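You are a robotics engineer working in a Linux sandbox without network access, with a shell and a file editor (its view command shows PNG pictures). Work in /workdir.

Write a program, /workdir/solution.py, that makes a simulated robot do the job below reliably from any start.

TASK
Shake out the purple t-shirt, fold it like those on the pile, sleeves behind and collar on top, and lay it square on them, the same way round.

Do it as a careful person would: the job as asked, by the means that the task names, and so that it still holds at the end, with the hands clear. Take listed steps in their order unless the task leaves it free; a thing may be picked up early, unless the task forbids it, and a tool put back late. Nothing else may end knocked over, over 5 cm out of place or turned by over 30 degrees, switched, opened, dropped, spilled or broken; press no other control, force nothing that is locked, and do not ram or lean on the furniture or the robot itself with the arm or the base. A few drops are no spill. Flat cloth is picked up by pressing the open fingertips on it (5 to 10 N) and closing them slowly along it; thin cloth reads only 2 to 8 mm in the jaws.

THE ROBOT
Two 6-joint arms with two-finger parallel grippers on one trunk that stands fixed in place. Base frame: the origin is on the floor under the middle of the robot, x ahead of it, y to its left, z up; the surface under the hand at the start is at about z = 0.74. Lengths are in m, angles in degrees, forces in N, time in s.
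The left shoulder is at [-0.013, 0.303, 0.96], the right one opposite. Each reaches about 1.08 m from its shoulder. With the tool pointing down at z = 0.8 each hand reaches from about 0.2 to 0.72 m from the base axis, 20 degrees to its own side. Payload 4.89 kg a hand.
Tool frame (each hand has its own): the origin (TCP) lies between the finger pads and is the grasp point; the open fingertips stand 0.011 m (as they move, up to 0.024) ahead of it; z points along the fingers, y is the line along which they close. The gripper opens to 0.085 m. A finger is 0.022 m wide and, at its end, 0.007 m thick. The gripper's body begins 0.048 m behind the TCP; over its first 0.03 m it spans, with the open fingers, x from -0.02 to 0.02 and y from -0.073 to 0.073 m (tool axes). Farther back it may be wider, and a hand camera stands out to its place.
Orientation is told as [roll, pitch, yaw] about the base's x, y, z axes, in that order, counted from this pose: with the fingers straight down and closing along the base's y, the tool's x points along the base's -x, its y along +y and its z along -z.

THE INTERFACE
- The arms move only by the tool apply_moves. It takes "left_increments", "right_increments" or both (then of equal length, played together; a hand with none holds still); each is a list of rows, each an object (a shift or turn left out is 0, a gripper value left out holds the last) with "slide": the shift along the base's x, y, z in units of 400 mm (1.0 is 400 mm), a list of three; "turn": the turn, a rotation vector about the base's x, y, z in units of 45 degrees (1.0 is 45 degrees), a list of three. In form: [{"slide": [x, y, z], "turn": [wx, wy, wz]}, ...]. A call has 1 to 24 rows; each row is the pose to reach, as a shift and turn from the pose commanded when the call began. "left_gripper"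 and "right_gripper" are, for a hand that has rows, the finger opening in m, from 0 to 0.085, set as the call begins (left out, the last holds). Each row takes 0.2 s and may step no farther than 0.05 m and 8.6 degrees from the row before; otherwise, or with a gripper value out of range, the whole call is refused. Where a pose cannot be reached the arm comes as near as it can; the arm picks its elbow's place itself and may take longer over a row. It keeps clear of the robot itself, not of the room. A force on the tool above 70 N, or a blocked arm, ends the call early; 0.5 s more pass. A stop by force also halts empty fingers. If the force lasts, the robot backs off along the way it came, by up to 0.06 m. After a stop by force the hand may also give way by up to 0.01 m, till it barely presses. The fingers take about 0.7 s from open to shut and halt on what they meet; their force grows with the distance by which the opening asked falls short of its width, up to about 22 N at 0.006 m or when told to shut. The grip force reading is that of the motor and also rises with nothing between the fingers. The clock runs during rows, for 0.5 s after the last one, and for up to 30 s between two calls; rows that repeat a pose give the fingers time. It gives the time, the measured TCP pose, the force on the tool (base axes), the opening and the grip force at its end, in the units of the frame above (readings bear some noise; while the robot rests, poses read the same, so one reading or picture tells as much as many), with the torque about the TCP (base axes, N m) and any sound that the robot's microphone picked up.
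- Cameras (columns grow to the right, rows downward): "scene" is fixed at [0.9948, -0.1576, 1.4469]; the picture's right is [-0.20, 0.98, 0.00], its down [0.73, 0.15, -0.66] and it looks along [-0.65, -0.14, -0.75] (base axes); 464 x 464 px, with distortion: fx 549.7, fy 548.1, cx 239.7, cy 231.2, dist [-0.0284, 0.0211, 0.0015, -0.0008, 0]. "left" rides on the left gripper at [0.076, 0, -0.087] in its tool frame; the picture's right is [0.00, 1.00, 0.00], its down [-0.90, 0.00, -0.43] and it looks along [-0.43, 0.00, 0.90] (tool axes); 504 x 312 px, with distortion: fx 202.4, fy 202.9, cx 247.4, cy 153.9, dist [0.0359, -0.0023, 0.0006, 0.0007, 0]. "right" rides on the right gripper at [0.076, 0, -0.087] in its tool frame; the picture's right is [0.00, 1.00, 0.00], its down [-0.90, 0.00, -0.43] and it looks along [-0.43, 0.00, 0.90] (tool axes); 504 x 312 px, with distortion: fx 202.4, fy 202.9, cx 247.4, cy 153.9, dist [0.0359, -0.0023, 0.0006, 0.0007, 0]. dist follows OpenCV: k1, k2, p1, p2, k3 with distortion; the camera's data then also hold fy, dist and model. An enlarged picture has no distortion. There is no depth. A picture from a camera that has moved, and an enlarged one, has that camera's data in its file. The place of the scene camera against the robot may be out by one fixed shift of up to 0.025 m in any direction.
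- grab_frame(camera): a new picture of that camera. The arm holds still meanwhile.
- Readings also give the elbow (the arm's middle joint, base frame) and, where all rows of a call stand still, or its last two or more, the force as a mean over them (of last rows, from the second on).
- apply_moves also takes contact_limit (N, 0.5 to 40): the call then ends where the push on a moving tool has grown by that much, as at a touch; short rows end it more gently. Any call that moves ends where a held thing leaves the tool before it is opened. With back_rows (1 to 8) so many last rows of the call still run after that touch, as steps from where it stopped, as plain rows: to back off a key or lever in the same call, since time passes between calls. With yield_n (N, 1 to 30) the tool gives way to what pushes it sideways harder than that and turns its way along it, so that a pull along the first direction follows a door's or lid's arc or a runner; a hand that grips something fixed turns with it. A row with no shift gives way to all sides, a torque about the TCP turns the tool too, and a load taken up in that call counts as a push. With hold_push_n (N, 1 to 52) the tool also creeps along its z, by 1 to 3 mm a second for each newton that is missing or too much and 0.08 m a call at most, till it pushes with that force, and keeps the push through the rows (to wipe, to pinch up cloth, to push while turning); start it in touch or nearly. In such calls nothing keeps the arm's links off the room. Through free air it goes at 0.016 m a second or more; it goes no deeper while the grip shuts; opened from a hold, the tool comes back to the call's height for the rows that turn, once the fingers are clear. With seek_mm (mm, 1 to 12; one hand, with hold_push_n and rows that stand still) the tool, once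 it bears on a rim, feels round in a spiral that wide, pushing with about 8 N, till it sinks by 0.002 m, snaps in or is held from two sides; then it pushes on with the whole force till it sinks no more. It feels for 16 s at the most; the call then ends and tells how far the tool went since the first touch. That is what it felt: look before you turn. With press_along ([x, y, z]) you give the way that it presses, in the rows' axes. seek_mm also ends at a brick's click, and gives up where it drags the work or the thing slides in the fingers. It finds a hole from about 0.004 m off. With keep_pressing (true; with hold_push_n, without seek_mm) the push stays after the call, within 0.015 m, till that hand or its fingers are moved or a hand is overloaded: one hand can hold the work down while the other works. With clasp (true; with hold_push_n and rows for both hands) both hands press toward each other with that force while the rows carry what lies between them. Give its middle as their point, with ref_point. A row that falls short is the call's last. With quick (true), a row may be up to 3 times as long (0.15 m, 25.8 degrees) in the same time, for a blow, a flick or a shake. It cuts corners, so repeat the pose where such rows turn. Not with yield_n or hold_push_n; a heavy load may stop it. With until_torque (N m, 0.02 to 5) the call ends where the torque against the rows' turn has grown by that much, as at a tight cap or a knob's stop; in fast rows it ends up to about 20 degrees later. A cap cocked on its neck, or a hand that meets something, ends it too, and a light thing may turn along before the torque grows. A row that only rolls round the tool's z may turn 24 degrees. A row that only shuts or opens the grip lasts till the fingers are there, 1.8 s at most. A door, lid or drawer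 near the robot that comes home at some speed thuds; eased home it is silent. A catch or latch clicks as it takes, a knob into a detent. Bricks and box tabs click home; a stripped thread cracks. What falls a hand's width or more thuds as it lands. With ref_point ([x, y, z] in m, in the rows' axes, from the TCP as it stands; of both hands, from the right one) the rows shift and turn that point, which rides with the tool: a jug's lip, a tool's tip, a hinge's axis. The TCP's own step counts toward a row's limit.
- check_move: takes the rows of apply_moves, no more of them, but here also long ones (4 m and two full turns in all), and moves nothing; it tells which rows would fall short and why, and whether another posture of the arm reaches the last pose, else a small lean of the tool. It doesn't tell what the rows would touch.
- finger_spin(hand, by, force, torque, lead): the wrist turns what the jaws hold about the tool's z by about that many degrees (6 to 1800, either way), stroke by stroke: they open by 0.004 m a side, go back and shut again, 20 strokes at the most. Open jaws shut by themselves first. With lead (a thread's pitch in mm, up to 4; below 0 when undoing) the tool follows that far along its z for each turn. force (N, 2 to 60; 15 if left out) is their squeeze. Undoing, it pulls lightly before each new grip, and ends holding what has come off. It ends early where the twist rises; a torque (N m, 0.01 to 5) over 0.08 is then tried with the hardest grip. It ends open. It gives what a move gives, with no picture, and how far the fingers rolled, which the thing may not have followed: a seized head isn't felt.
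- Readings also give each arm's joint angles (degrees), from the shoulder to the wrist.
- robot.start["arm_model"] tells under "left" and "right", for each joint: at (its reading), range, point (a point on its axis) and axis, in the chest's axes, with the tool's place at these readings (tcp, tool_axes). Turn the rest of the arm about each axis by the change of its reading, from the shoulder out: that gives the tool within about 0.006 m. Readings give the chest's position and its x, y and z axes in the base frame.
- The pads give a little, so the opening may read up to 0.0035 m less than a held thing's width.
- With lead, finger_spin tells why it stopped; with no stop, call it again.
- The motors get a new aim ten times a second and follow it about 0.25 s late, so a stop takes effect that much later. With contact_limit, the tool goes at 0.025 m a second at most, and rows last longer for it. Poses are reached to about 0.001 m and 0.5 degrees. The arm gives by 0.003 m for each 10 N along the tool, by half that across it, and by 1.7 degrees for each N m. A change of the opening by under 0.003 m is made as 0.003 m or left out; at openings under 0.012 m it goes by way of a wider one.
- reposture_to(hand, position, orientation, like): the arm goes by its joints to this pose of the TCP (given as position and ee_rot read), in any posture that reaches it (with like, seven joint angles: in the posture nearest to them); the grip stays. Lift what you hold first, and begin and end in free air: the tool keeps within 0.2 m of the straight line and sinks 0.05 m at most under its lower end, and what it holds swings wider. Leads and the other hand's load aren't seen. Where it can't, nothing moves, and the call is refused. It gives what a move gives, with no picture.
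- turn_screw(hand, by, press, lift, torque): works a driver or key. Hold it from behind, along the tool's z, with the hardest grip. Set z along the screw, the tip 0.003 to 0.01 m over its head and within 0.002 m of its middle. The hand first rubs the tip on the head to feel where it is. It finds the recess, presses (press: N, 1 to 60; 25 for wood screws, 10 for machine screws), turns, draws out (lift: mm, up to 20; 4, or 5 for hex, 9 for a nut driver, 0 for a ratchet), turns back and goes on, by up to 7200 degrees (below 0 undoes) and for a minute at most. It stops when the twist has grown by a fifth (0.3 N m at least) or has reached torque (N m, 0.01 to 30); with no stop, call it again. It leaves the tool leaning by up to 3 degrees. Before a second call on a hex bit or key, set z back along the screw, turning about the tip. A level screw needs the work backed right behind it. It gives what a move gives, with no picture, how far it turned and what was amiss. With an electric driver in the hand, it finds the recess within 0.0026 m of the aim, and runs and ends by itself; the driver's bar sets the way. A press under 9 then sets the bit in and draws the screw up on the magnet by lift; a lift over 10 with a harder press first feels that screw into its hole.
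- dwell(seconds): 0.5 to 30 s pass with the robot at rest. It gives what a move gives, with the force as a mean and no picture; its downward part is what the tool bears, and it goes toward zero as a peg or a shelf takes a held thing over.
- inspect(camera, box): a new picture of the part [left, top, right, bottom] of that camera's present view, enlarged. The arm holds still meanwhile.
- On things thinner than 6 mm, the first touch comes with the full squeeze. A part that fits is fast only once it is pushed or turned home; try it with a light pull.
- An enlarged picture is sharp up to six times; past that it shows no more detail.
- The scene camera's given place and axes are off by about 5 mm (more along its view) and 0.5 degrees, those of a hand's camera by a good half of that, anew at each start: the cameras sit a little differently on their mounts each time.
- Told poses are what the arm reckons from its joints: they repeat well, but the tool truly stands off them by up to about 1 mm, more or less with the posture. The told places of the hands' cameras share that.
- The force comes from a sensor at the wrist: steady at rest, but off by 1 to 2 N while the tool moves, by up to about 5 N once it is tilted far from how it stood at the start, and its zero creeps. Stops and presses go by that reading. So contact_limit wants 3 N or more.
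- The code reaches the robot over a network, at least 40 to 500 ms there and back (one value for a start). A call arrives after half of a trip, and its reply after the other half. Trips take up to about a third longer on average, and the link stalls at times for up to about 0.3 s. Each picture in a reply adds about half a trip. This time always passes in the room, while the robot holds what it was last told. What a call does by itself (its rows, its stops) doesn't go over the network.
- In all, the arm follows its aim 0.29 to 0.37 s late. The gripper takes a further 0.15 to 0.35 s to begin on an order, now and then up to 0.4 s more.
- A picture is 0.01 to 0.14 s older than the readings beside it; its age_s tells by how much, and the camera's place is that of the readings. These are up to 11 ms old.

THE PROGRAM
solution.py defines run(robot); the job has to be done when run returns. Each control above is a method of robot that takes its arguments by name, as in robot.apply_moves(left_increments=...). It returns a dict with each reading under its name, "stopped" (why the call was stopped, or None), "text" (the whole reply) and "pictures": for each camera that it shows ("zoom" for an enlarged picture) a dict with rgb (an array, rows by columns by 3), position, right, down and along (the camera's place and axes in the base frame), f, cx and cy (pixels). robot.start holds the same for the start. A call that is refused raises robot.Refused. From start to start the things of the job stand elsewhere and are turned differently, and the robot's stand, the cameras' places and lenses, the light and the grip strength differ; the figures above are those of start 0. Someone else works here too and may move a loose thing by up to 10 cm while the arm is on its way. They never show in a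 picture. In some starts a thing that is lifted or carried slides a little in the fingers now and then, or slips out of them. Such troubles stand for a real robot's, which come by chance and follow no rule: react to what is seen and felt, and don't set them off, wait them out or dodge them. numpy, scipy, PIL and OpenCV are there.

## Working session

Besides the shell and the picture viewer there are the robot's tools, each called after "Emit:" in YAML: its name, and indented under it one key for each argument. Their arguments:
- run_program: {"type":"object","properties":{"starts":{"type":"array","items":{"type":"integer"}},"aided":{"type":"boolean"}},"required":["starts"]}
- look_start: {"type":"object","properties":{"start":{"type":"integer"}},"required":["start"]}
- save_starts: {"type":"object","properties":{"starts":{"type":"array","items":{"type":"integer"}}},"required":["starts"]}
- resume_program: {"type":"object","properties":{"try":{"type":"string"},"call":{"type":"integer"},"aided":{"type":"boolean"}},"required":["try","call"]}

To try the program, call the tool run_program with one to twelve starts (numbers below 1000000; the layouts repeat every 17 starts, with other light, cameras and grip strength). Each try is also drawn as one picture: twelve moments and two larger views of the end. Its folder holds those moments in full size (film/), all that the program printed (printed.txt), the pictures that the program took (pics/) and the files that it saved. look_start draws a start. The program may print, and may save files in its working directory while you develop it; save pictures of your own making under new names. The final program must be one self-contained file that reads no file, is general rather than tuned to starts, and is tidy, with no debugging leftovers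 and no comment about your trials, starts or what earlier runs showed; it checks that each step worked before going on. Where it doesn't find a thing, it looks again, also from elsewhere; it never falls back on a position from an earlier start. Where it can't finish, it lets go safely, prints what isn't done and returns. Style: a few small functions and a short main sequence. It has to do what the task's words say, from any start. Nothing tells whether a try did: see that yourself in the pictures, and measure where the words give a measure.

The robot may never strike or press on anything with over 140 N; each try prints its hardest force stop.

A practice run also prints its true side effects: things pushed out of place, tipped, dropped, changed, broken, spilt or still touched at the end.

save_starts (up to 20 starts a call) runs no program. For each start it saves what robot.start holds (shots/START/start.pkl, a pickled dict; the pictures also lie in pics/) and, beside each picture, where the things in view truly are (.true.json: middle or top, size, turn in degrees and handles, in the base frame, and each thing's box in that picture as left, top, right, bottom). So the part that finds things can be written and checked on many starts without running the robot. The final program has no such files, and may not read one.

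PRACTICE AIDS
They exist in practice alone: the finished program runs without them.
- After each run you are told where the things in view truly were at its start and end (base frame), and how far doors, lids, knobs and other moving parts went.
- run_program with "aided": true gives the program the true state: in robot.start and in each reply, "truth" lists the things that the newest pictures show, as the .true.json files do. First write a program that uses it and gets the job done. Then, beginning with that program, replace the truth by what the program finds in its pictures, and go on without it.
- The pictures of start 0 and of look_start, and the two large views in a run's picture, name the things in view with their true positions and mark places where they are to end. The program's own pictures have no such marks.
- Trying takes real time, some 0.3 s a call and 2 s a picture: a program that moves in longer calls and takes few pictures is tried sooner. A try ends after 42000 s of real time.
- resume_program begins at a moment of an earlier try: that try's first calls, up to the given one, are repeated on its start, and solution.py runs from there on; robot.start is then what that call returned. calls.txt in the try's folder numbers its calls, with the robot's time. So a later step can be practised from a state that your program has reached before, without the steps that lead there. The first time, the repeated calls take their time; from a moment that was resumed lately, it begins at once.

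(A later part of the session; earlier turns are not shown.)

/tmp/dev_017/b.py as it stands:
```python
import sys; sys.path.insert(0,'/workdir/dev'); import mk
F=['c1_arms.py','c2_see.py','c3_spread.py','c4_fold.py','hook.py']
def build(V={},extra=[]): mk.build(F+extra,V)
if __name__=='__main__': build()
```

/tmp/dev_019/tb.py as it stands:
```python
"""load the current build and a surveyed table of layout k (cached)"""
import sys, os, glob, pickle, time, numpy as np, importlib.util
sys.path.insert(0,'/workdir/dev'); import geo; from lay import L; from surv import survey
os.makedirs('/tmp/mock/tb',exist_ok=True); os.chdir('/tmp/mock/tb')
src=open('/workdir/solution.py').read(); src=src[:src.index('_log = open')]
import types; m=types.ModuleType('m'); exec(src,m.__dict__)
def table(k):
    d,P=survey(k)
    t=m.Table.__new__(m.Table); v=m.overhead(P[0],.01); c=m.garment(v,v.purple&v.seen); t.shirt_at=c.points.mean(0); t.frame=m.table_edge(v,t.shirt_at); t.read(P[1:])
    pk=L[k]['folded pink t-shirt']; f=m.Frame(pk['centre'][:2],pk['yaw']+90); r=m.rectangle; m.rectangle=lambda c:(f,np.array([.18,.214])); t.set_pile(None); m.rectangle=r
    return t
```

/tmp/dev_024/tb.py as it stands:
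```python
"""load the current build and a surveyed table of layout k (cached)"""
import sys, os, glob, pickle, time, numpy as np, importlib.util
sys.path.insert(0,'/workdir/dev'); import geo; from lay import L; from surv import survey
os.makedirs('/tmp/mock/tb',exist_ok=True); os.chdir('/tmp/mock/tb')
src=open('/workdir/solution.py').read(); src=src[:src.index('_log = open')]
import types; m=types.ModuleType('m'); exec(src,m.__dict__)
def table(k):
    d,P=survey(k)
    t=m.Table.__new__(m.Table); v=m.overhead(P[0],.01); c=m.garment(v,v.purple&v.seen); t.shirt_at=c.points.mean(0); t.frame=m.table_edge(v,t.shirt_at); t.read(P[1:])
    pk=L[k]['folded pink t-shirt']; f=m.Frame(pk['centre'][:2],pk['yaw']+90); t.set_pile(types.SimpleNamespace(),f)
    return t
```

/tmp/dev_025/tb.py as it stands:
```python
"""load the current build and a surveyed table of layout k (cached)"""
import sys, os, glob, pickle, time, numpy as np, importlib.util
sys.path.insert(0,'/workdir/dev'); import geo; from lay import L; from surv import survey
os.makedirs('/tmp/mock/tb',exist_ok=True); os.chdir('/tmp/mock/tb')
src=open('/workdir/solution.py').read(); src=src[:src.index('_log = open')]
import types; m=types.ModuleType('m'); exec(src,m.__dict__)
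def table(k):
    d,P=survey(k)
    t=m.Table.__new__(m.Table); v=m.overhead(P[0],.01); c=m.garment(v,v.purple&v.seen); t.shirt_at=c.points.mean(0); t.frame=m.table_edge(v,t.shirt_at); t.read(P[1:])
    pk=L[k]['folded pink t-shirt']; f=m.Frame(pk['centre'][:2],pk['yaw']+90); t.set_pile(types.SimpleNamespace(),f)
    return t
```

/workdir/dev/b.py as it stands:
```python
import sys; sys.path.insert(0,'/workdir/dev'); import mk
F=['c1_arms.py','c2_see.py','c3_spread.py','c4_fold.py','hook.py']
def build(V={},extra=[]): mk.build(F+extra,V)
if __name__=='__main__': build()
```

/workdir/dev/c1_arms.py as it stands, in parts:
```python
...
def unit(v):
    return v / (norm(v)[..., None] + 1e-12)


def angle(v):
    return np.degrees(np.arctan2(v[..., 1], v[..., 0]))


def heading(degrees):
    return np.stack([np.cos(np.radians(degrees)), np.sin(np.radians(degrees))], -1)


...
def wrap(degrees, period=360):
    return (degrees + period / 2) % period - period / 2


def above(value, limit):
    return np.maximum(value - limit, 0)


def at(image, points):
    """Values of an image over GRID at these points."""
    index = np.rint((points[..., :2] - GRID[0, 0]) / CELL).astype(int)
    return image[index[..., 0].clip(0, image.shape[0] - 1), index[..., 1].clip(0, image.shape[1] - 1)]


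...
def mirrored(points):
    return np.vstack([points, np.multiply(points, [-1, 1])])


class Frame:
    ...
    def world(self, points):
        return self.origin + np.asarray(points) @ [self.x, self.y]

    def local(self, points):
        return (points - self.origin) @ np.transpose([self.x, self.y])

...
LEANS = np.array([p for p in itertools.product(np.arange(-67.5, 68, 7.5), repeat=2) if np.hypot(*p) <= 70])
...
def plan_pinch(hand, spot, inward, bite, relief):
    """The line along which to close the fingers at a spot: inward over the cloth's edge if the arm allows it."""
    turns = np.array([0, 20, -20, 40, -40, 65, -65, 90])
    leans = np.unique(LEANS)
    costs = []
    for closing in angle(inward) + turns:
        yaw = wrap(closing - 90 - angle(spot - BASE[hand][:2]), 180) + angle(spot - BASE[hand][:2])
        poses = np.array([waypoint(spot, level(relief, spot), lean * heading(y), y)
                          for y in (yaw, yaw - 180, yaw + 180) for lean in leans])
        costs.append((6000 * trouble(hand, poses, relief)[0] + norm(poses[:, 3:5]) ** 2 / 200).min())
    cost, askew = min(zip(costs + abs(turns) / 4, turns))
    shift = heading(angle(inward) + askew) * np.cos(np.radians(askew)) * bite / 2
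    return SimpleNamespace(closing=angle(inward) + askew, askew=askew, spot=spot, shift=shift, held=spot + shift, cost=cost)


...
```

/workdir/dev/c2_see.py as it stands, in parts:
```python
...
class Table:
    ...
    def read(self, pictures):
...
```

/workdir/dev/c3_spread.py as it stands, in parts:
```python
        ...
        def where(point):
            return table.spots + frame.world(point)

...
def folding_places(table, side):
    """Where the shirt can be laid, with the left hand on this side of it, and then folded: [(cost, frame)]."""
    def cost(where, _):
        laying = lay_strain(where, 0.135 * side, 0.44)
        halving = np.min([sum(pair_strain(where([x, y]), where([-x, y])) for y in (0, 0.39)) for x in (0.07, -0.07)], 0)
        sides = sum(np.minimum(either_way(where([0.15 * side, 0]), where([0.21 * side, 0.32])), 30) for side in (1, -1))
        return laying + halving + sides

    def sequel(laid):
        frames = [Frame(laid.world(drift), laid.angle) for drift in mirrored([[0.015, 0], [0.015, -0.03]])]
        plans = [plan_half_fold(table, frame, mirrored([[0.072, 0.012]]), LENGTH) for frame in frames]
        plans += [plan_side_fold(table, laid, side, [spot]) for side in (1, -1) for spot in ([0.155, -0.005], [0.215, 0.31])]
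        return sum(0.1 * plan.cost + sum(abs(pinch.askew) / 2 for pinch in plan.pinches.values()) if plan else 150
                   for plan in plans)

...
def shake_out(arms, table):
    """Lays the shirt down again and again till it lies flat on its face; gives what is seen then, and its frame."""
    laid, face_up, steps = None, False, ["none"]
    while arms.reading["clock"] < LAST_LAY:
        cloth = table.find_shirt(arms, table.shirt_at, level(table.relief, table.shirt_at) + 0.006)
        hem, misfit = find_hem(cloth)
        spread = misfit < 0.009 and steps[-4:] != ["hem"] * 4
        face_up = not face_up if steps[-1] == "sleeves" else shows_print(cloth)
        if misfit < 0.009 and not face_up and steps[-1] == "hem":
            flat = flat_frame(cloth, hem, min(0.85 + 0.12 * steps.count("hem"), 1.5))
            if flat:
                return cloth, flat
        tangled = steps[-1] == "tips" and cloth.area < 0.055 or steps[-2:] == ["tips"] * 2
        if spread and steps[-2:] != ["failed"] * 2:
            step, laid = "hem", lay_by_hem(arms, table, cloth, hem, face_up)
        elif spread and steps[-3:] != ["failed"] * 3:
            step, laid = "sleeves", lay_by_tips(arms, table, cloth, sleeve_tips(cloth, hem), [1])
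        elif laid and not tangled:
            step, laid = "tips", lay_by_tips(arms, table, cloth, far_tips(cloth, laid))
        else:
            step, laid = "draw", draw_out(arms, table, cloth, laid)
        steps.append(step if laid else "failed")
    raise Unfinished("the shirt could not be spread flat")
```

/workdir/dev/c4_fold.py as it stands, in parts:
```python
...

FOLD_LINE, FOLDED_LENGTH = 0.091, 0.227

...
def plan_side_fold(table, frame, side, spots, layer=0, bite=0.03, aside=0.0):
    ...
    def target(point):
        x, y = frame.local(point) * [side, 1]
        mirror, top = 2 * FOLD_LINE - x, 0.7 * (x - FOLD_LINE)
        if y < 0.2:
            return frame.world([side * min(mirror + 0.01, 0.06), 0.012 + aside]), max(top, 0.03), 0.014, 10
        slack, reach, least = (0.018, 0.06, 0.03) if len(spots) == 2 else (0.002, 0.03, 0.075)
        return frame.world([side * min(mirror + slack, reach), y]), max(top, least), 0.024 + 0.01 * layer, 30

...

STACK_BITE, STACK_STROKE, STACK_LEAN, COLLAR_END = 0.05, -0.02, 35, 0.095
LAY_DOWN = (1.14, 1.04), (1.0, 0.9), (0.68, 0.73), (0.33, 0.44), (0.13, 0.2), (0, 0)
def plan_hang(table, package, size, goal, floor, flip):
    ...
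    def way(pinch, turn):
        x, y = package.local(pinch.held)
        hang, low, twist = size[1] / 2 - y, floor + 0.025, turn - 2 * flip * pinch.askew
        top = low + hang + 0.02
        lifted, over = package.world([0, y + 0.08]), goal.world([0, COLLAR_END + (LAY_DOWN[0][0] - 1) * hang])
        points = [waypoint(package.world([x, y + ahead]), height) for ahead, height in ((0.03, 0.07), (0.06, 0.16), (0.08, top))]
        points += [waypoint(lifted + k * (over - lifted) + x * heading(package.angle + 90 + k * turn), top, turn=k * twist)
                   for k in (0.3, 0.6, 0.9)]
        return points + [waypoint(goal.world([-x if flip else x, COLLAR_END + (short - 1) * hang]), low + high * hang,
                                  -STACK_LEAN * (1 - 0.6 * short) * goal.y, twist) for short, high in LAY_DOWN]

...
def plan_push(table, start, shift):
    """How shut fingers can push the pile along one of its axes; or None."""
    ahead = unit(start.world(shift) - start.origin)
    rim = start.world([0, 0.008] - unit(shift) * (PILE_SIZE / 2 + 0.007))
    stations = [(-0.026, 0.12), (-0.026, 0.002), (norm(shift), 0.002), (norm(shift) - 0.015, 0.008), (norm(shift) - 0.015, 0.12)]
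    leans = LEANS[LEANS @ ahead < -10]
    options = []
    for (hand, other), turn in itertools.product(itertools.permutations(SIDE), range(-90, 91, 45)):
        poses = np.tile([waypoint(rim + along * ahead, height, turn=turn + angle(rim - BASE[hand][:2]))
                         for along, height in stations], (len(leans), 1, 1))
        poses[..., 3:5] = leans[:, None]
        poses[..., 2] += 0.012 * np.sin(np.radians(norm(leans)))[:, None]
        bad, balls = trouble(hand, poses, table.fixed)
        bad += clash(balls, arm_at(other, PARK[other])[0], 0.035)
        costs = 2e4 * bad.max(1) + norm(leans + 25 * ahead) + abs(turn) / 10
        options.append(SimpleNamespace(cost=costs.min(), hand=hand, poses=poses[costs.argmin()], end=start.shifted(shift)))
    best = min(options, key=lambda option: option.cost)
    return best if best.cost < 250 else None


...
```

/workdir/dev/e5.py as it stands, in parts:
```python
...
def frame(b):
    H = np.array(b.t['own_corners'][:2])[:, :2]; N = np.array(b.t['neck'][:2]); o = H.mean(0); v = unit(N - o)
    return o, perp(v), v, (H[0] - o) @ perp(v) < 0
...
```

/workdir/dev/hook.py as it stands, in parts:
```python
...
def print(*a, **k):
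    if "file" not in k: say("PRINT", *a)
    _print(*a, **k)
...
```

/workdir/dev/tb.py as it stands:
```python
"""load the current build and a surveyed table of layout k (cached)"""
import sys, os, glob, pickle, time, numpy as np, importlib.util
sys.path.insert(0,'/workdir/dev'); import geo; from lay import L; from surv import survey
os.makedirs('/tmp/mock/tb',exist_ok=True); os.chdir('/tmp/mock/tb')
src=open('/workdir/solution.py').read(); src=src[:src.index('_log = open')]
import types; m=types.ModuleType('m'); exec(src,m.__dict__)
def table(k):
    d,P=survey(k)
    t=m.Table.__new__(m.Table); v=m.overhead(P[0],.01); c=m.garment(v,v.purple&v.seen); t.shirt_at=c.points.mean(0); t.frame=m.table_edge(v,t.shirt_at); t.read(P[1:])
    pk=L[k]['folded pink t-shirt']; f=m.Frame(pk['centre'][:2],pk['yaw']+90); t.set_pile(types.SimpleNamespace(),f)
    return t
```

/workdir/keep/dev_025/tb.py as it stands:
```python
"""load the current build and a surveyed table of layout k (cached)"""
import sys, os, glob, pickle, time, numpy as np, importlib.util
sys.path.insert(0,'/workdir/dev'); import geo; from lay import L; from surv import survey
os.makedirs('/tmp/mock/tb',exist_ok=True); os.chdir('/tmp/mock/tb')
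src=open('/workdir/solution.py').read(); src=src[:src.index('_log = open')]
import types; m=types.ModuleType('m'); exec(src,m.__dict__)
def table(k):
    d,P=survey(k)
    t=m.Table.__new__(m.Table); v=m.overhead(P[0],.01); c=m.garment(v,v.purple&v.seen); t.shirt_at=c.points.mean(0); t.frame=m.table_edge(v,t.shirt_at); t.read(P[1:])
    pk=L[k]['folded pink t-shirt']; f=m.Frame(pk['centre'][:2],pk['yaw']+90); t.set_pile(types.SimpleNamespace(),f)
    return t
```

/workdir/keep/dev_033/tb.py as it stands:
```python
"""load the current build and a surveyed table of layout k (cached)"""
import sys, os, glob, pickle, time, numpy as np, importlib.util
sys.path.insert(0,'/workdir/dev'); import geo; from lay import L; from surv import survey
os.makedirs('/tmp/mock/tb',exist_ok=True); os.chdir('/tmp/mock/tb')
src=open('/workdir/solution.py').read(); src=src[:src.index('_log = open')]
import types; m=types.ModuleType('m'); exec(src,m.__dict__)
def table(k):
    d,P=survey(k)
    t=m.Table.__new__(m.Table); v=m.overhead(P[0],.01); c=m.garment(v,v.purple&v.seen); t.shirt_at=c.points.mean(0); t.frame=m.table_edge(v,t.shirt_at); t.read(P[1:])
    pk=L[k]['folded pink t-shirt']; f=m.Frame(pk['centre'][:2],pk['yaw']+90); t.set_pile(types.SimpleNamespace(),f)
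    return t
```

View /workdir/v/a.png

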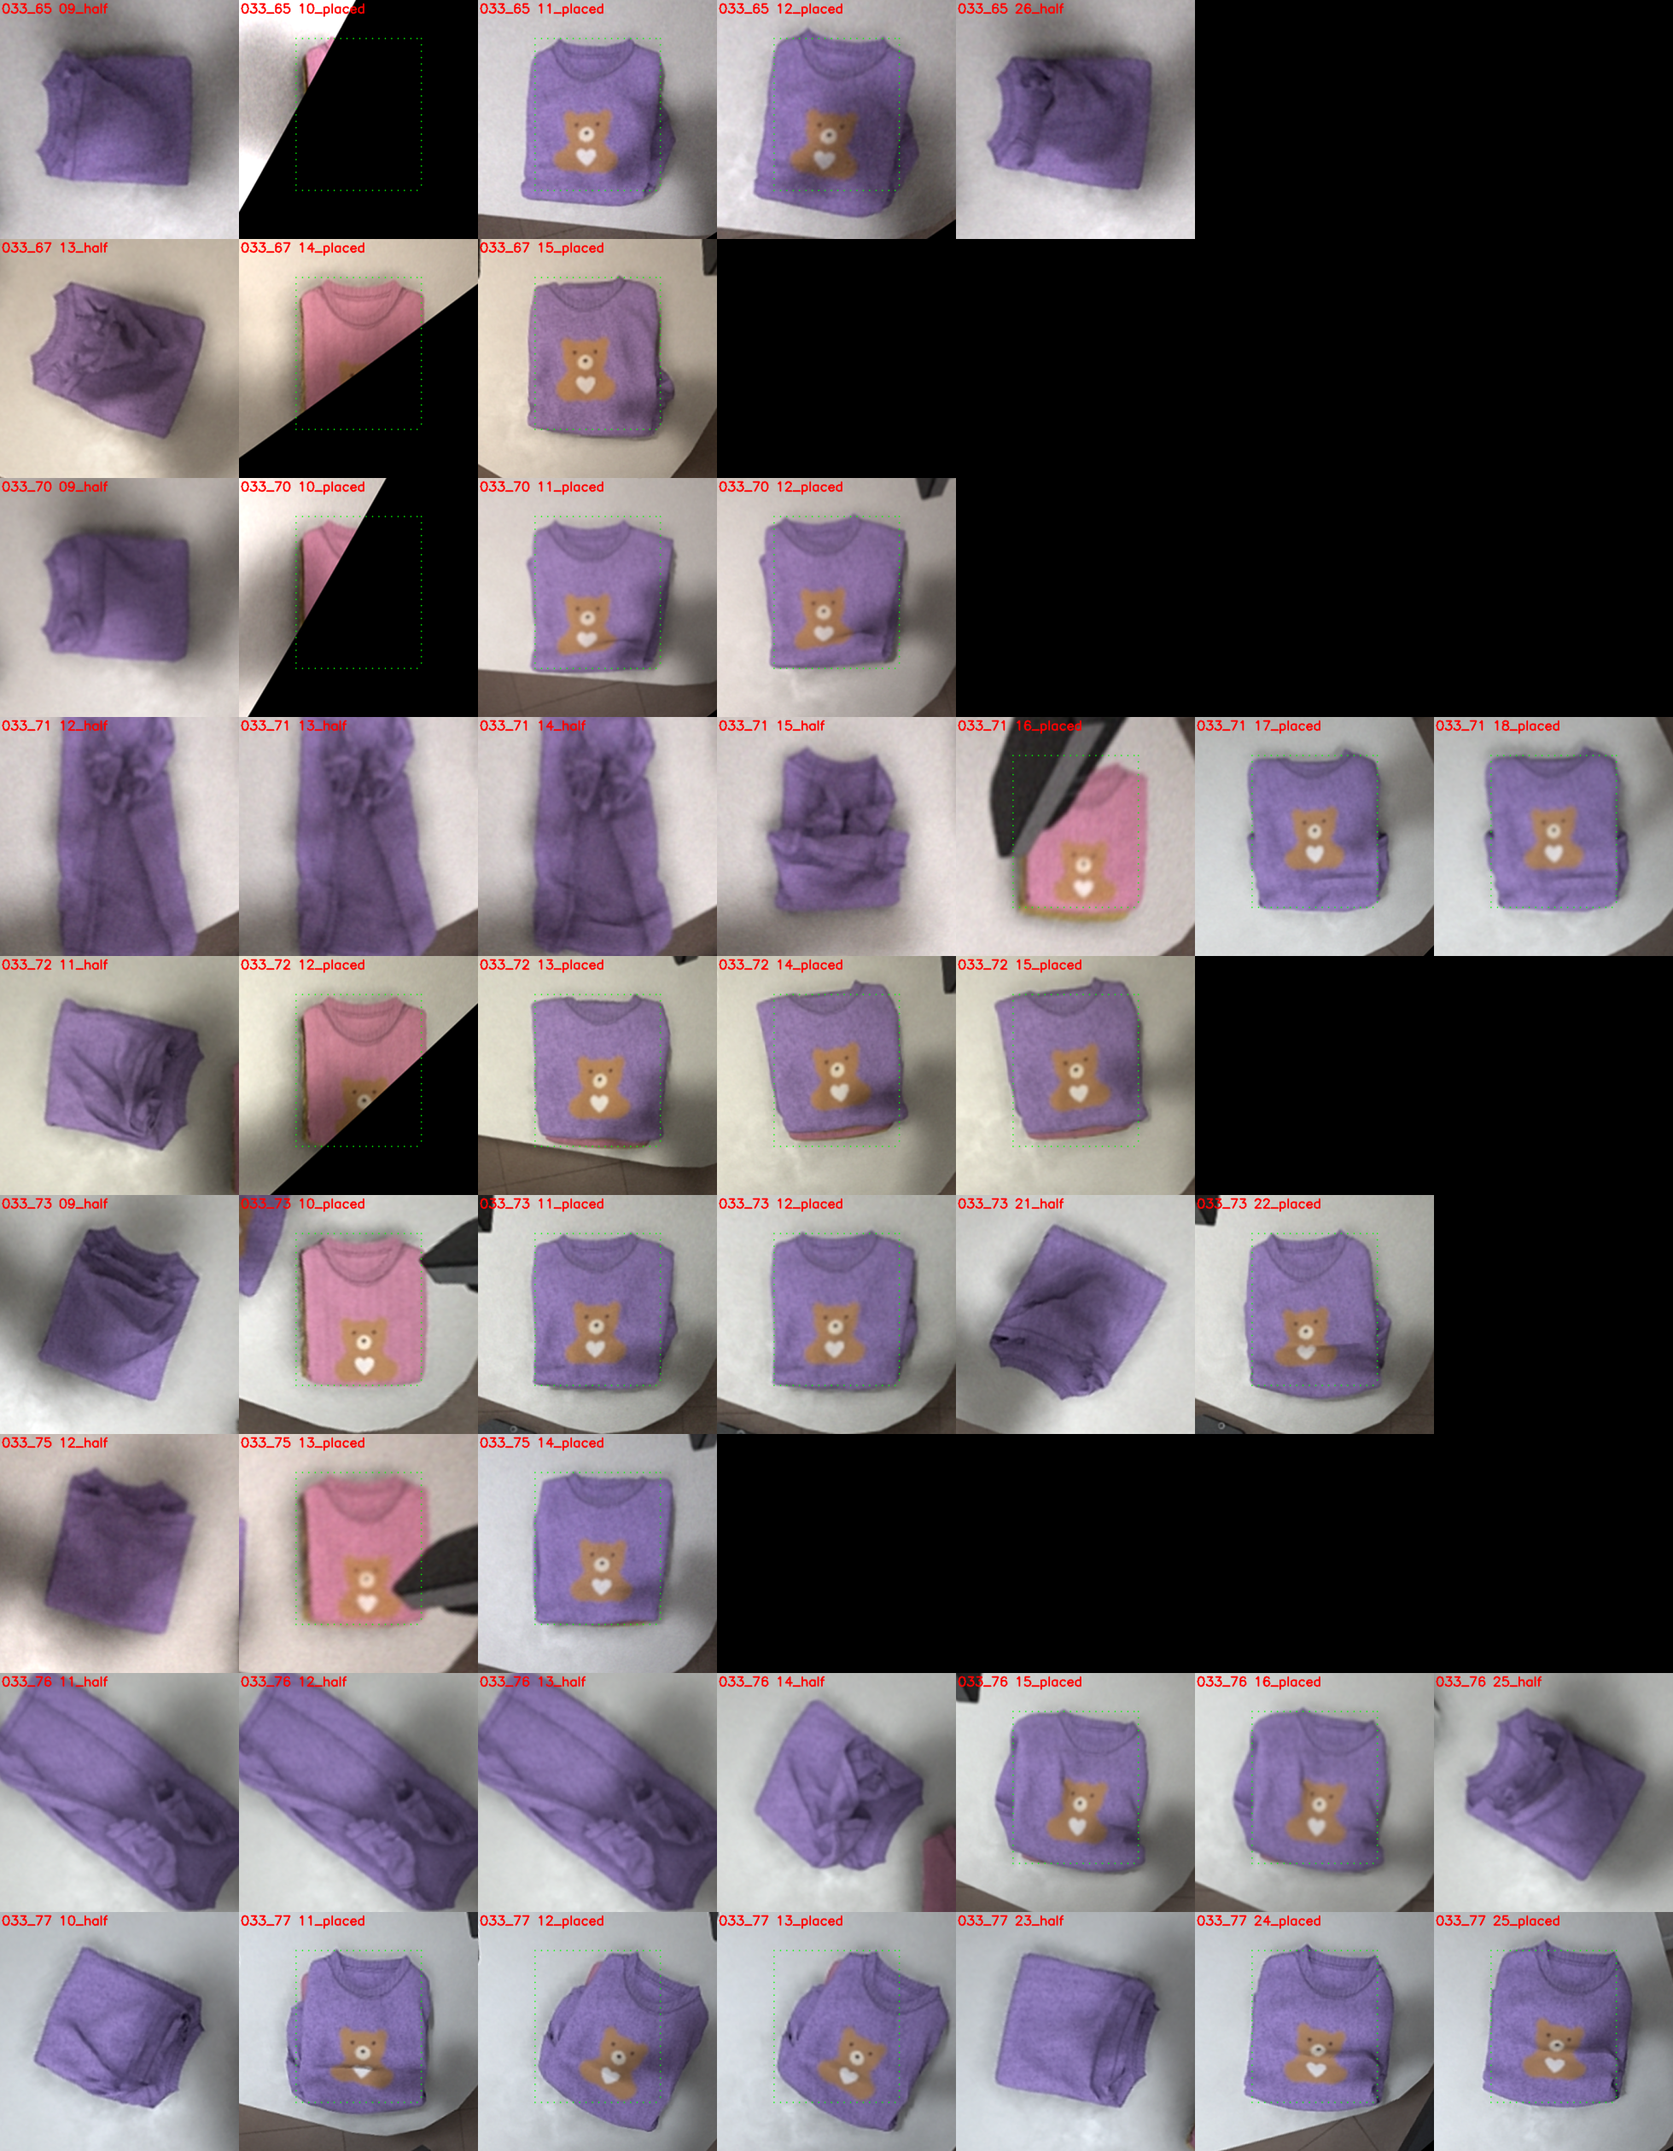

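```bash
cd /workdir; sed "s/{'centre.*//" runs/033_start71/log.txt | grep -v SHORT | sed -n '/lay_by_hem/,/lay_on_pile/p' | cut -c1-210 | head -90; cat > dev/t_pl.py <<'E'
from tb import *
for k in map(int,sys.argv[1:]):
    t=table(k); print(k,'pile',t.frame.local(t.pile.origin).round(2),round(m.wrap(t.pile.angle-t.frame.angle)))
    for side in (1,-1):
        P=sorted(m.folding_places(t,side),key=lambda o:o[0])
        print('   ',side,[(round(c),(100*t.frame.local(f.origin)).round().astype(int).tolist(),round(m.wrap(f.angle-t.frame.angle)),int(100*t.frame.local(f.world([[.09,-.03],[-.09,-.03]]))[:,1].min())) for c,f in P[:4]],flush=True)
E
cd dev; export OMP_NUM_THREADS=1; (python3 t_pl.py 0 1 2 3 4 5 6 7 8 > /tmp/a.txt &  python3 t_pl.py 9 10 11 12 13 14 15 16 > /tmp/b.txt; wait); cat /tmp/a.txt /tmp/b.txt
```

```text
 134.9 lay_by_hem call 49
 134.9   plan [[0.623, 0.329], [0.56, 0.055]] (604, [([0.544, 0.276], 328)]) cpu 1.9
 134.9       left closing -103 askew 0 from [0.623, 0.329, 0.0, 0.0, 0.0, -13.323] to [0.615, 0.391, 0.012, -16.325, -3.842, -31.91] leans [0, 0, 7, 22, 53, 68, 53, 22, 7, 7, 17]
 134.9       right closing 77 askew 0 from [0.56, 0.055, 0.0, 0.0, 0.0, -13.323] to [0.473, 0.161, 0.012, 0.0, 0.0, -31.91] leans [0, 0, 7, 17, 32, 42, 27, 11, 0, 0, 0]
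 151.2   pinch True ('left', 0.0023, [-0.002, -0.014, 0.004], [0.4, 2.1, 6.2]) ('right', 0.0023, [0.003, 0.013, 0.005], [0.0, -1.2, 7.2])
 165.8   release ('left', 0.0023, [-0.0, -0.0, -0.001]) ('right', 0.0023, [0.0, -0.0, 0.001])
 172.2   see purple 6 call 62 [0.707, 0.167] area 0.1368 emblem 0 whole True 
 172.2   hem ([0.526, 0.28], -32) 0.0033
 172.2   flat ([0.527, 0.279], -31) [0.392, 0.433]
 172.2 fold_sides call 62
 172.2   flap -1 hem [0.136, 0.018] 0.067
 172.2   flap -1 sleeve [0.189, 0.302] 0.113
 172.2   plan [[0.473, 0.152], [0.691, -0.038]] (69, []) cpu 0.8
 172.2       left closing 59 askew 0 from [0.473, 0.152, 0.0, 0.0, 0.0, -30.729] to [0.507, 0.221, 0.018, 3.832, 6.447, -30.729] leans [0, 0, 0, 8, 8, 8, 8]
 172.2       right closing -6 askew -65 from [0.691, -0.038, 0.0, 2.995, 29.85, -95.729] to [0.785, 0.109, 0.028, -6.714, 8.211, 34.271] leans [30, 15, 15, 15, 15, 8, 11]
 172.2    route 7 tight 0.02 cost 34
 185.1   pinch False ('left', 0.0304, [-0.001, 0.0, -0.017], [-0.7, -0.5, 0.2]) ('right', 0.0307, [0.001, 0.001, 0.01], [0.5, 0.4, 7.0])
 185.1   release ('left', 0.0304, [-0.034, -0.068, -0.035]) ('right', 0.0307, [-0.093, -0.147, -0.018])
 190.6   see purple 7 call 72 [0.698, 0.166] area 0.132 emblem 0 whole True 
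 190.6   frame [0.512, 0.272] -29.6
 190.6   flap -1 sleeve [0.182, 0.303] 0.108
 190.6   plan [[0.686, -0.036]] (57, []) cpu 0.9
 190.6       left closing 20 askew -40 from [0.686, -0.036, 0.0, -13.091, 35.141, -69.568] to [0.778, 0.105, 0.028, 15.848, 21.911, 10.432] leans [38, 17, 17, 21, 21, 27, 27]
 200.6   pinch True ('left', 0.0043, [0.015, 0.006, 0.011], [-1.9, 0.3, 6.6])
 204.9   release ('left', 0.0043, [-0.0, 0.0, -0.003])
 210.7   see purple 8 call 81 [0.706, 0.197] area 0.1044 emblem 0 whole True 
 210.7   frame [0.514, 0.268] -28.8
 210.7   flap -1 hem [0.143, 0.065] 0.062
 210.7   plan [[0.501, 0.111]] (3, []) cpu 0.5
 210.7       left closing 61 askew 0 from [0.501, 0.111, 0.0, 0.0, 0.0, -28.776] to [0.495, 0.209, 0.018, -2.963, 10.184, -28.776] leans [0, 0, 0, 7, 11, 11, 11]
 219.8   pinch True ('left', 0.0023, [0.01, 0.018, 0.004], [-0.2, -1.6, 6.0])
 222.5   release ('left', 0.0023, [-0.0, 0.001, -0.003])
 228.2   see purple 9 call 90 [0.71, 0.201] area 0.0994 emblem 0 whole True 
 228.2   frame [0.511, 0.267] -28.4
 228.2   flap 1 hem [0.13, 0.019] 0.059
 228.2   flap 1 sleeve [0.172, 0.306] 0.095
 228.2   plan [[0.59, 0.371], [0.862, 0.273]] (471, []) cpu 0.7
 228.2       left closing -118 askew 0 from [0.59, 0.371, 0.0, 0.0, 0.0, -28.409] to [0.55, 0.314, 0.018, -3.568, -6.597, -28.409] leans [0, 0, 0, 8, 8, 8, 8]
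 228.2       right closing -28 askew 90 from [0.862, 0.273, 0.0, -21.409, -39.581, -118.409] to [0.793, 0.146, 0.038, -10.705, -19.79, -118.409] leans [45, 38, 30, 22, 22, 22, 22]
 228.2   flap 1 sleeve [0.172, 0.306] 0.095
 228.2   plan [[0.862, 0.273]] (5, []) cpu 0.1
 228.2       left closing -118 askew 0 from [0.862, 0.273, 0.0, 0.0, 0.0, -28.409] to [0.793, 0.145, 0.038, -10.705, -19.79, -28.409] leans [0, 8, 8, 15, 22, 22, 22]
 237.9   pinch True ('left', 0.0035, [-0.006, -0.012, 0.006], [1.3, 1.3, 6.8])
 241.2   release ('left', 0.0035, [-0.001, -0.001, -0.004])
 246.7   see purple 10 call 99 [0.687, 0.181] area 0.0744 emblem 0 whole True 
 246.7   frame [0.512, 0.265] -28.2
 246.7   flap 1 hem [0.12, 0.032] 0.044
 246.7   plan [[0.598, 0.356]] (2, []) cpu 0.5
 246.7       left closing -118 askew 0 from [0.598, 0.356, 0.0, 0.0, 0.0, -28.216] to [0.551, 0.312, 0.018, -3.546, -6.609, -28.216] leans [0, 0, 0, 8, 8, 8, 8]
 256.8   pinch True ('left', 0.0035, [-0.006, -0.013, 0.005], [1.2, 1.5, 5.9])
 259.3   release ('left', 0.0032, [-0.001, -0.001, -0.003])
 265.1   see purple 11 call 108 [0.687, 0.174] area 0.0714 emblem 0 whole True 
 265.1   frame [0.509, 0.264] -28.0
 265.1 fold_in_half call 108
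 265.1   strip [0.508, 0.263] -27.4 [[-0.104, 0.091], [-0.088, 0.098], [-0.077, 0.092], [-0.074, 0.085], [-0.084, 0.082]]
 265.1   plan [[0.553, 0.32], [0.478, 0.183]] (26, []) cpu 0.6
 265.1       left closing -27 askew 0 from [0.553, 0.32, 0.0, 0.0, 0.0, -117.383] to [0.86, 0.161, 0.034, 6.66, -3.45, -117.383] leans [0, 8, 8, 15, 15, 15, 8]
 265.1       right closing -27 askew 0 from [0.478, 0.183, 0.0, -3.45, -6.66, 62.617] to [0.792, 0.02, 0.034, 16.529, -17.008, 62.617] leans [7, 11, 15, 22, 22, 22, 24]
 274.7    FORCE 112 33
 277.1   pinch False ('left', 0.0035, [0.015, -0.009, 0.007], [-2.3, 1.3, 6.8]) ('right', 0.0, [0.005, -0.004, -0.003], [-29.8, 7.2, 12.6])
 277.1   release ('left', 0.0035, [-0.292, 0.15, -0.027]) ('right', 0.0, [-0.309, 0.159, -0.037])
 281.8    route 7 tight 0.038 cost 49
 287.6   see purple 12 call 116 [0.676, 0.176] area 0.0695 emblem 0 whole True 
 287.6   strip [0.503, 0.256] -26.0 [[-0.102, 0.097], [-0.091, 0.101], [-0.081, 0.096], [-0.076, 0.086], [-0.079, 0.079]]
 287.6   plan [[0.561, 0.314], [0.485, 0.173]] (119, []) cpu 1.1
 287.6       left closing -26 askew 0 from [0.561, 0.314, 0.0, 0.0, 0.0, 63.952] to [0.821, 0.186, 0.034, 20.215, -9.88, 63.952] leans [0, 8, 8, 15, 22, 22, 22]
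 287.6       right closing -26 askew 0 from [0.485, 0.173, 0.0, -13.174, -26.953, 63.952] to [0.757, 0.04, 0.034, 0.303, -33.54, 63.952] leans [30, 31, 31, 34, 34, 34, 34]
 297.7    FORCE 120 34
 300.2   pinch False ('left', 0.0049, [0.016, -0.007, 0.007], [-2.4, 1.2, 8.3]) ('right', 0.0, [0.004, -0.004, 0.003], [-29.5, 4.4, 16.5])
 300.2   release ('left', 0.0049, [-0.244, 0.12, -0.027]) ('right', 0.0, [-0.268, 0.129, -0.031])
 304.9    route 7 tight 0.038 cost 48
 311.0   see purple 13 call 124 [0.673, 0.174] area 0.0691 emblem 0 whole True 
 311.0   strip [0.501, 0.254] -26.0 [[-0.099, 0.1], [-0.094, 0.1], [-0.083, 0.096], [-0.079, 0.086], [-0.076, 0.079]]
 311.0   plan [[0.568, 0.311], [0.489, 0.173]] (119, []) cpu 1.1
 311.0       left closing -26 askew 0 from [0.568, 0.311, 0.0, 0.0, 0.0, 63.983] to [0.808, 0.194, 0.034, 20.22, -9.869, 63.983] leans [0, 8, 8, 15, 22, 22, 22]
 311.0       right closing -26 askew 0 from [0.489, 0.173, 0.0, -13.159, -26.96, 63.983] to [0.749, 0.047, 0.034, 0.321, -33.539, 63.983] leans [30, 31, 31, 34, 34, 34, 34]
 323.3   pinch False ('left', 0.0084, [0.016, -0.007, 0.007], [-2.0, 0.9, 6.6]) ('right', 0.0, [0.015, -0.007, 0.01], [-4.1, 0.8, 16.3])
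 323.3   release ('left', 0.0084, [-0.223, 0.11, -0.027]) ('right', 0.0, [-0.245, 0.12, -0.024])
 327.6    route 7 tight 0.038 cost 49
 333.4   see purple 14 call 132 [0.669, 0.172] area 0.0671 emblem 0 whole True 
 333.4   strip [0.503, 0.254] -27.2 [[-0.1, 0.099], [-0.095, 0.099], [-0.084, 0.096], [-0.084, 0.085], [-0.07, 0.08]]
 333.4   plan [[0.579, 0.302], [0.495, 0.168]] (119, []) cpu 1.1
 333.4       left closing -27 askew 0 from [0.579, 0.302, 0.0, 0.0, 0.0, 62.821] to [0.776, 0.201, 0.034, 20.016, -10.277, 62.821] leans [0, 8, 8, 15, 23, 23, 23]
 333.4       right closing -27 askew 0 from [0.495, 0.168, 0.0, -13.703, -26.687, 62.821] to [0.716, 0.055, 0.034, -0.359, -33.539, 62.821] leans [30, 31, 31, 34, 34, 34, 34]
 345.9   pinch True ('left', 0.0084, [0.016, -0.008, 0.008], [-2.1, 1.1, 7.5]) ('right', 0.0017, [0.016, -0.008, 0.01], [-3.1, 0.4, 9.1])
 349.7   release ('left', 0.0081, [-0.0, -0.0, -0.004]) ('right', 0.0017, [0.0, -0.001, -0.005])
 353.3    route 4 tight 0.042 cost 35
 357.8   see purple 15 call 141 [0.744, 0.135] area 0.0393 emblem 0 whole True 
 360.8   see pink 15 call 143 [0.708, -0.176] area 0.0364 emblem 50 whole True 
 360.8   rect [0.707, -0.175] -25.9 [0.176, 0.209] extent [[-0.093, -0.107], [0.09, 0.112]]
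0 pile [-0.41  0.25] -17
    1 [(218, [-26, 22], 80, 12), (256, [-27, 25], 90, 15), (343, [-22, 25], 100, 16), (441, [-19, 6], 60, -3)]
    -1 [(327, [14, 29], -100, 20), (454, [17, 26], -90, 16), (813, [20, 19], -80, 9), (876, [16, 29], -110, 21)]
1 pile [-0.4   0.25] -30
    1 [(104, [-7, 5], 0, 2), (117, [-4, 8], -10, 3), (148, [-15, 5], 10, 0), (209, [6, 10], -20, 3)]
    -1 [(124, [-4, 47], -180, 49), (144, [-12, 47], 160, 46), (152, [-11, 48], 170, 49), (401, [-17, 45], 150, 43)]
2 pile [-0.39  0.23] 2
    1 [(231, [-22, 27], 80, 17), (292, [-25, 29], 90, 19), (340, [-22, 29], 100, 20), (364, [-17, 10], 60, 0)]
    -1 [(374, [18, 22], -80, 12), (384, [18, 26], -90, 17), (440, [14, 33], -110, 25), (838, [14, 33], -120, 26)]
3 pile [-0.38  0.21] -29
    1 [(215, [-3, 5], -10, 0), (259, [-10, 2], 0, -1), (297, [5, 5], -20, -1), (432, [11, 6], -30, 0)]
    -1 [(247, [-11, 46], 170, 47), (253, [-4, 45], -180, 47), (262, [-19, 48], 150, 46), (270, [-15, 48], 160, 47)]
4 pile [-0.37  0.23] 12
    1 [(433, [-18, 24], 100, 15), (437, [-22, 22], 90, 13), (475, [-16, 5], 60, -3), (625, [-21, 15], 70, 5)]
    -1 [(388, [20, 24], -90, 14), (561, [20, 28], -100, 19), (947, [23, 16], -80, 6), (973, [20, 28], -110, 20)]
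5 pile [-0.4   0.19] 19
    1 [(71, [-8, 5], 0, 1), (88, [-3, 8], -10, 3), (104, [-11, 8], 10, 3), (110, [2, 11], -20, 5)]
    -1 [(79, [-4, 46], -180, 49), (79, [-9, 48], 170, 49), (86, [-16, 46], 160, 46), (256, [10, 41], -140, 37)]
6 pile [-0.41  0.19] 14
    1 [(153, [-24, 30], 90, 20), (165, [-24, 27], 80, 17), (188, [-21, 23], 70, 13), (191, [-22, 33], 100, 24)]
    -1 [(259, [15, 38], -100, 29), (281, [12, 37], -120, 30), (282, [18, 21], -80, 11), (285, [14, 37], -110, 29)]
7 pile [-0.38  0.23] 16
    1 [(126, [-7, 4], 0, 0), (131, [-4, 8], -10, 3), (187, [11, 14], -50, 5), (221, [6, 11], -20, 5)]
    -1 [(119, [-9, 47], 170, 48), (161, [-5, 47], -180, 49), (195, [-14, 50], 150, 48), (301, [-14, 50], 160, 50)]
8 pile [-0.37  0.21] 23
    1 [(309, [-24, 23], 80, 13), (358, [-24, 30], 90, 20), (438, [-26, 19], 70, 9), (524, [-19, 10], 60, 0)]
    -1 [(617, [19, 22], -90, 13), (655, [18, 32], -100, 24), (676, [16, 31], -110, 23), (877, [15, 32], -120, 26)]
9 pile [-0.35  0.25] 14
    1 [(263, [-22, 27], 90, 18), (436, [-17, 30], 110, 22), (484, [-22, 30], 100, 21), (492, [-14, 10], 60, 0)]
    -1 [(370, [21, 30], -90, 20), (545, [18, 33], -110, 25), (576, [21, 20], -80, 11), (589, [21, 30], -100, 21)]
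10 pile [-0.38  0.26] 16
    1 [(226, [1, 3], -10, -1), (233, [-10, 2], 0, 0), (278, [9, 6], -20, 0), (278, [14, 13], -60, 3)]
    -1 [(212, [-11, 47], 160, 46), (248, [-6, 47], -180, 49), (276, [-7, 48], 170, 49), (372, [-17, 37], 120, 31)]
11 pile [-0.4   0.23] -12
    1 [(191, [-26, 24], 80, 14), (219, [-22, 18], 70, 8), (255, [-27, 27], 90, 18), (312, [-24, 29], 100, 21)]
    -1 [(311, [16, 22], -80, 12), (324, [14, 29], -100, 20), (358, [13, 33], -110, 25), (370, [17, 26], -90, 16)]
12 pile [-0.39  0.25] 22
    1 [(245, [-23, 30], 100, 22), (343, [-25, 25], 90, 15), (357, [-20, 9], 60, 0), (361, [-21, 30], 110, 22)]
    -1 [(347, [14, 31], -110, 23), (385, [13, 32], -120, 26), (391, [18, 22], -80, 12), (399, [16, 27], -100, 18)]
13 pile [-0.35  0.25] 21
    1 [(285, [-24, 22], 80, 12), (328, [-23, 27], 90, 18), (396, [-21, 29], 100, 21), (526, [-20, 10], 60, 0)]
    -1 [(546, [19, 27], -90, 18), (640, [19, 21], -80, 11), (844, [15, 31], -110, 23), (891, [14, 32], -120, 25)]
14 pile [-0.37  0.19] 1
    1 [(208, [-21, 27], 80, 17), (211, [-22, 28], 90, 19), (315, [-21, 29], 100, 21), (346, [-16, 10], 60, 0)]
    -1 [(349, [19, 20], -80, 10), (360, [19, 25], -90, 15), (388, [16, 33], -110, 25), (442, [17, 34], -100, 25)]
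15 pile [-0.37  0.22] -25
    1 [(75, [-5, 5], 0, 1), (88, [-2, 8], -10, 3), (130, [-8, 6], 10, 1), (136, [3, 11], -20, 4)]
    -1 [(85, [-14, 46], 160, 45), (93, [-8, 48], 170, 49), (211, [7, 48], -160, 47), (217, [10, 44], -150, 42)]
16 pile [-0.39  0.25] 31
    1 [(127, [-21, 26], 90, 16), (139, [-21, 30], 100, 21), (230, [-20, 13], 60, 3), (262, [-20, 20], 80, 10)]
    -1 [(217, [20, 34], -100, 25), (225, [18, 35], -110, 27), (226, [22, 25], -90, 15), (239, [15, 36], -120, 30)]
```

```bash
cd /workdir/dev; python3 - <<'E'
import re
def sub(f,a,b,n=1):
    s=open(f).read(); assert s.count(a)>=1,(f,a); 
    if n==1: assert s.count(a)==1,(f,a,s.count(a))
    open(f,'w').write(s.replace(a,b))
# 1 deeper side folds
sub('c4_fold.py','FOLD_LINE, FOLDED_LENGTH = 0.091, 0.227','FOLD_LINE, FOLDED_LENGTH, HEM_PULL = 0.086, 0.218, 0.002')
sub('c4_fold.py','min(mirror + 0.01, 0.06), 0.012 + aside','min(mirror - HEM_PULL, 0.045), 0.012 + aside')
sub('c3_spread.py','mirrored([[0.072, 0.012]])','mirrored([[0.066, 0.012]])')
# 2 hang
sub('c4_fold.py','0.05, -0.02, 35, 0.095','0.05, -0.02, 35, 0.103')
sub('c4_fold.py','hang, low, twist = size[1] / 2 - y, floor','hang, low, twist = size[1] / 2 - y + 0.012 + 0.01 * flip, floor')
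sub('c4_fold.py','top = low + hang + 0.02','top = low + hang + 0.01')
# 3 push
sub('c4_fold.py','leans = LEANS[LEANS @ ahead < -10]','leans = LEANS[(LEANS @ ahead < -10) & (unit(LEANS) @ ahead < -0.6)]')
# 4
sub('c3_spread.py','''        spread = misfit < 0.009 and steps[-4:] != ["hem"] * 4
''','''        spread = misfit < 0.009 and cloth.area > 0.07 and steps[-4:] != ["hem"] * 4
''')
# 5
sub('c1_arms.py','''    shift = heading(angle(inward) + askew) * np.cos(np.radians(askew)) * bite / 2
''','''    cost += 200 * (at(relief, spot - inward * bite / 2) < 0)
    shift = heading(angle(inward) + askew) * np.cos(np.radians(askew)) * bite / 2
''')
sub('c3_spread.py','''        return laying + halving + sides
''','''        inland = np.minimum(*[table.frame.local(where([x, 0]))[:, 1] for x in (0.12, -0.12)])
        return laying + halving + sides + 3000 * above(0.055, inland)
''')
E
python3 b.py; export OMP_NUM_THREADS=1; (python3 t_pl.py 1 3 5  > /tmp/a.txt &  python3 t_pl.py 7 10 15 > /tmp/b.txt; wait); cat /tmp/a.txt /tmp/b.txt; python3 - <<'E'
from tb import *
for k in (1,3,5,7,10,15,0,4):
    t=table(k); p=t.frame.world(np.c_[np.zeros(200),np.arange(200)*.005]); print(k,'wall',(m.at(t.fixed,p)>.5).argmax()*.005+.02, t.frame.origin.round(2), round(t.frame.angle))
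E
```

```text
[]
1 pile [-0.4   0.25] -30
    1 [(119, [-8, 7], 0, 3), (120, [-4, 8], -10, 3), (158, [6, 10], -20, 3), (348, [19, 24], -80, 14)]
    -1 [(124, [-4, 47], -180, 49), (153, [-11, 48], 170, 49), (426, [-12, 47], 160, 46), (452, [-19, 47], 140, 43)]
3 pile [-0.38  0.21] -29
    1 [(330, [3, 9], -20, 3), (354, [-11, 5], 0, 1), (449, [-3, 5], -10, 0), (703, [16, 17], -70, 7)]
    -1 [(249, [-11, 46], 170, 47), (267, [-4, 45], -180, 47), (268, [-15, 48], 160, 47), (277, [-19, 48], 150, 46)]
5 pile [-0.4   0.19] 19
    1 [(83, [-8, 6], 0, 3), (92, [-3, 8], -10, 3), (99, [2, 11], -20, 5), (108, [-11, 8], 10, 3)]
    -1 [(80, [-4, 46], -180, 49), (80, [-9, 48], 170, 49), (218, [-16, 46], 160, 46), (269, [10, 41], -140, 37)]
7 pile [-0.38  0.23] 16
    1 [(140, [-4, 8], -10, 3), (167, [-7, 5], 0, 2), (193, [6, 11], -20, 5), (196, [11, 14], -50, 5)]
    -1 [(120, [-9, 47], 170, 48), (163, [-5, 47], -180, 49), (305, [-14, 50], 160, 50), (444, [-16, 46], 140, 42)]
10 pile [-0.38  0.26] 16
    1 [(289, [-10, 5], 0, 2), (299, [14, 16], -60, 6), (320, [8, 8], -20, 2), (451, [16, 17], -70, 7)]
    -1 [(210, [-11, 47], 160, 46), (256, [-6, 47], -180, 49), (285, [-7, 48], 170, 49), (482, [-14, 45], 150, 43)]
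15 pile [-0.37  0.22] -25
    1 [(92, [-3, 6], 0, 3), (92, [-2, 8], -10, 3), (110, [3, 11], -20, 4), (143, [-10, 8], 10, 3)]
    -1 [(93, [-8, 48], 170, 49), (217, [-14, 46], 160, 45), (218, [7, 48], -160, 47), (219, [10, 44], -150, 42)]
1 wall 0.7000000000000001 [0.45 0.17] -1
3 wall 0.7000000000000001 [0.5  0.21] -1
5 wall 0.6950000000000001 [0.4  0.16] 0
7 wall 0.7100000000000001 [0.44 0.25] -1
10 wall 0.7000000000000001 [0.49 0.22] -1
15 wall 0.6900000000000001 [0.4  0.15] 0
0 wall 0.7050000000000001 [ 0.58 -0.19] -46
4 wall 0.6900000000000001 [ 0.54 -0.24] -45
```

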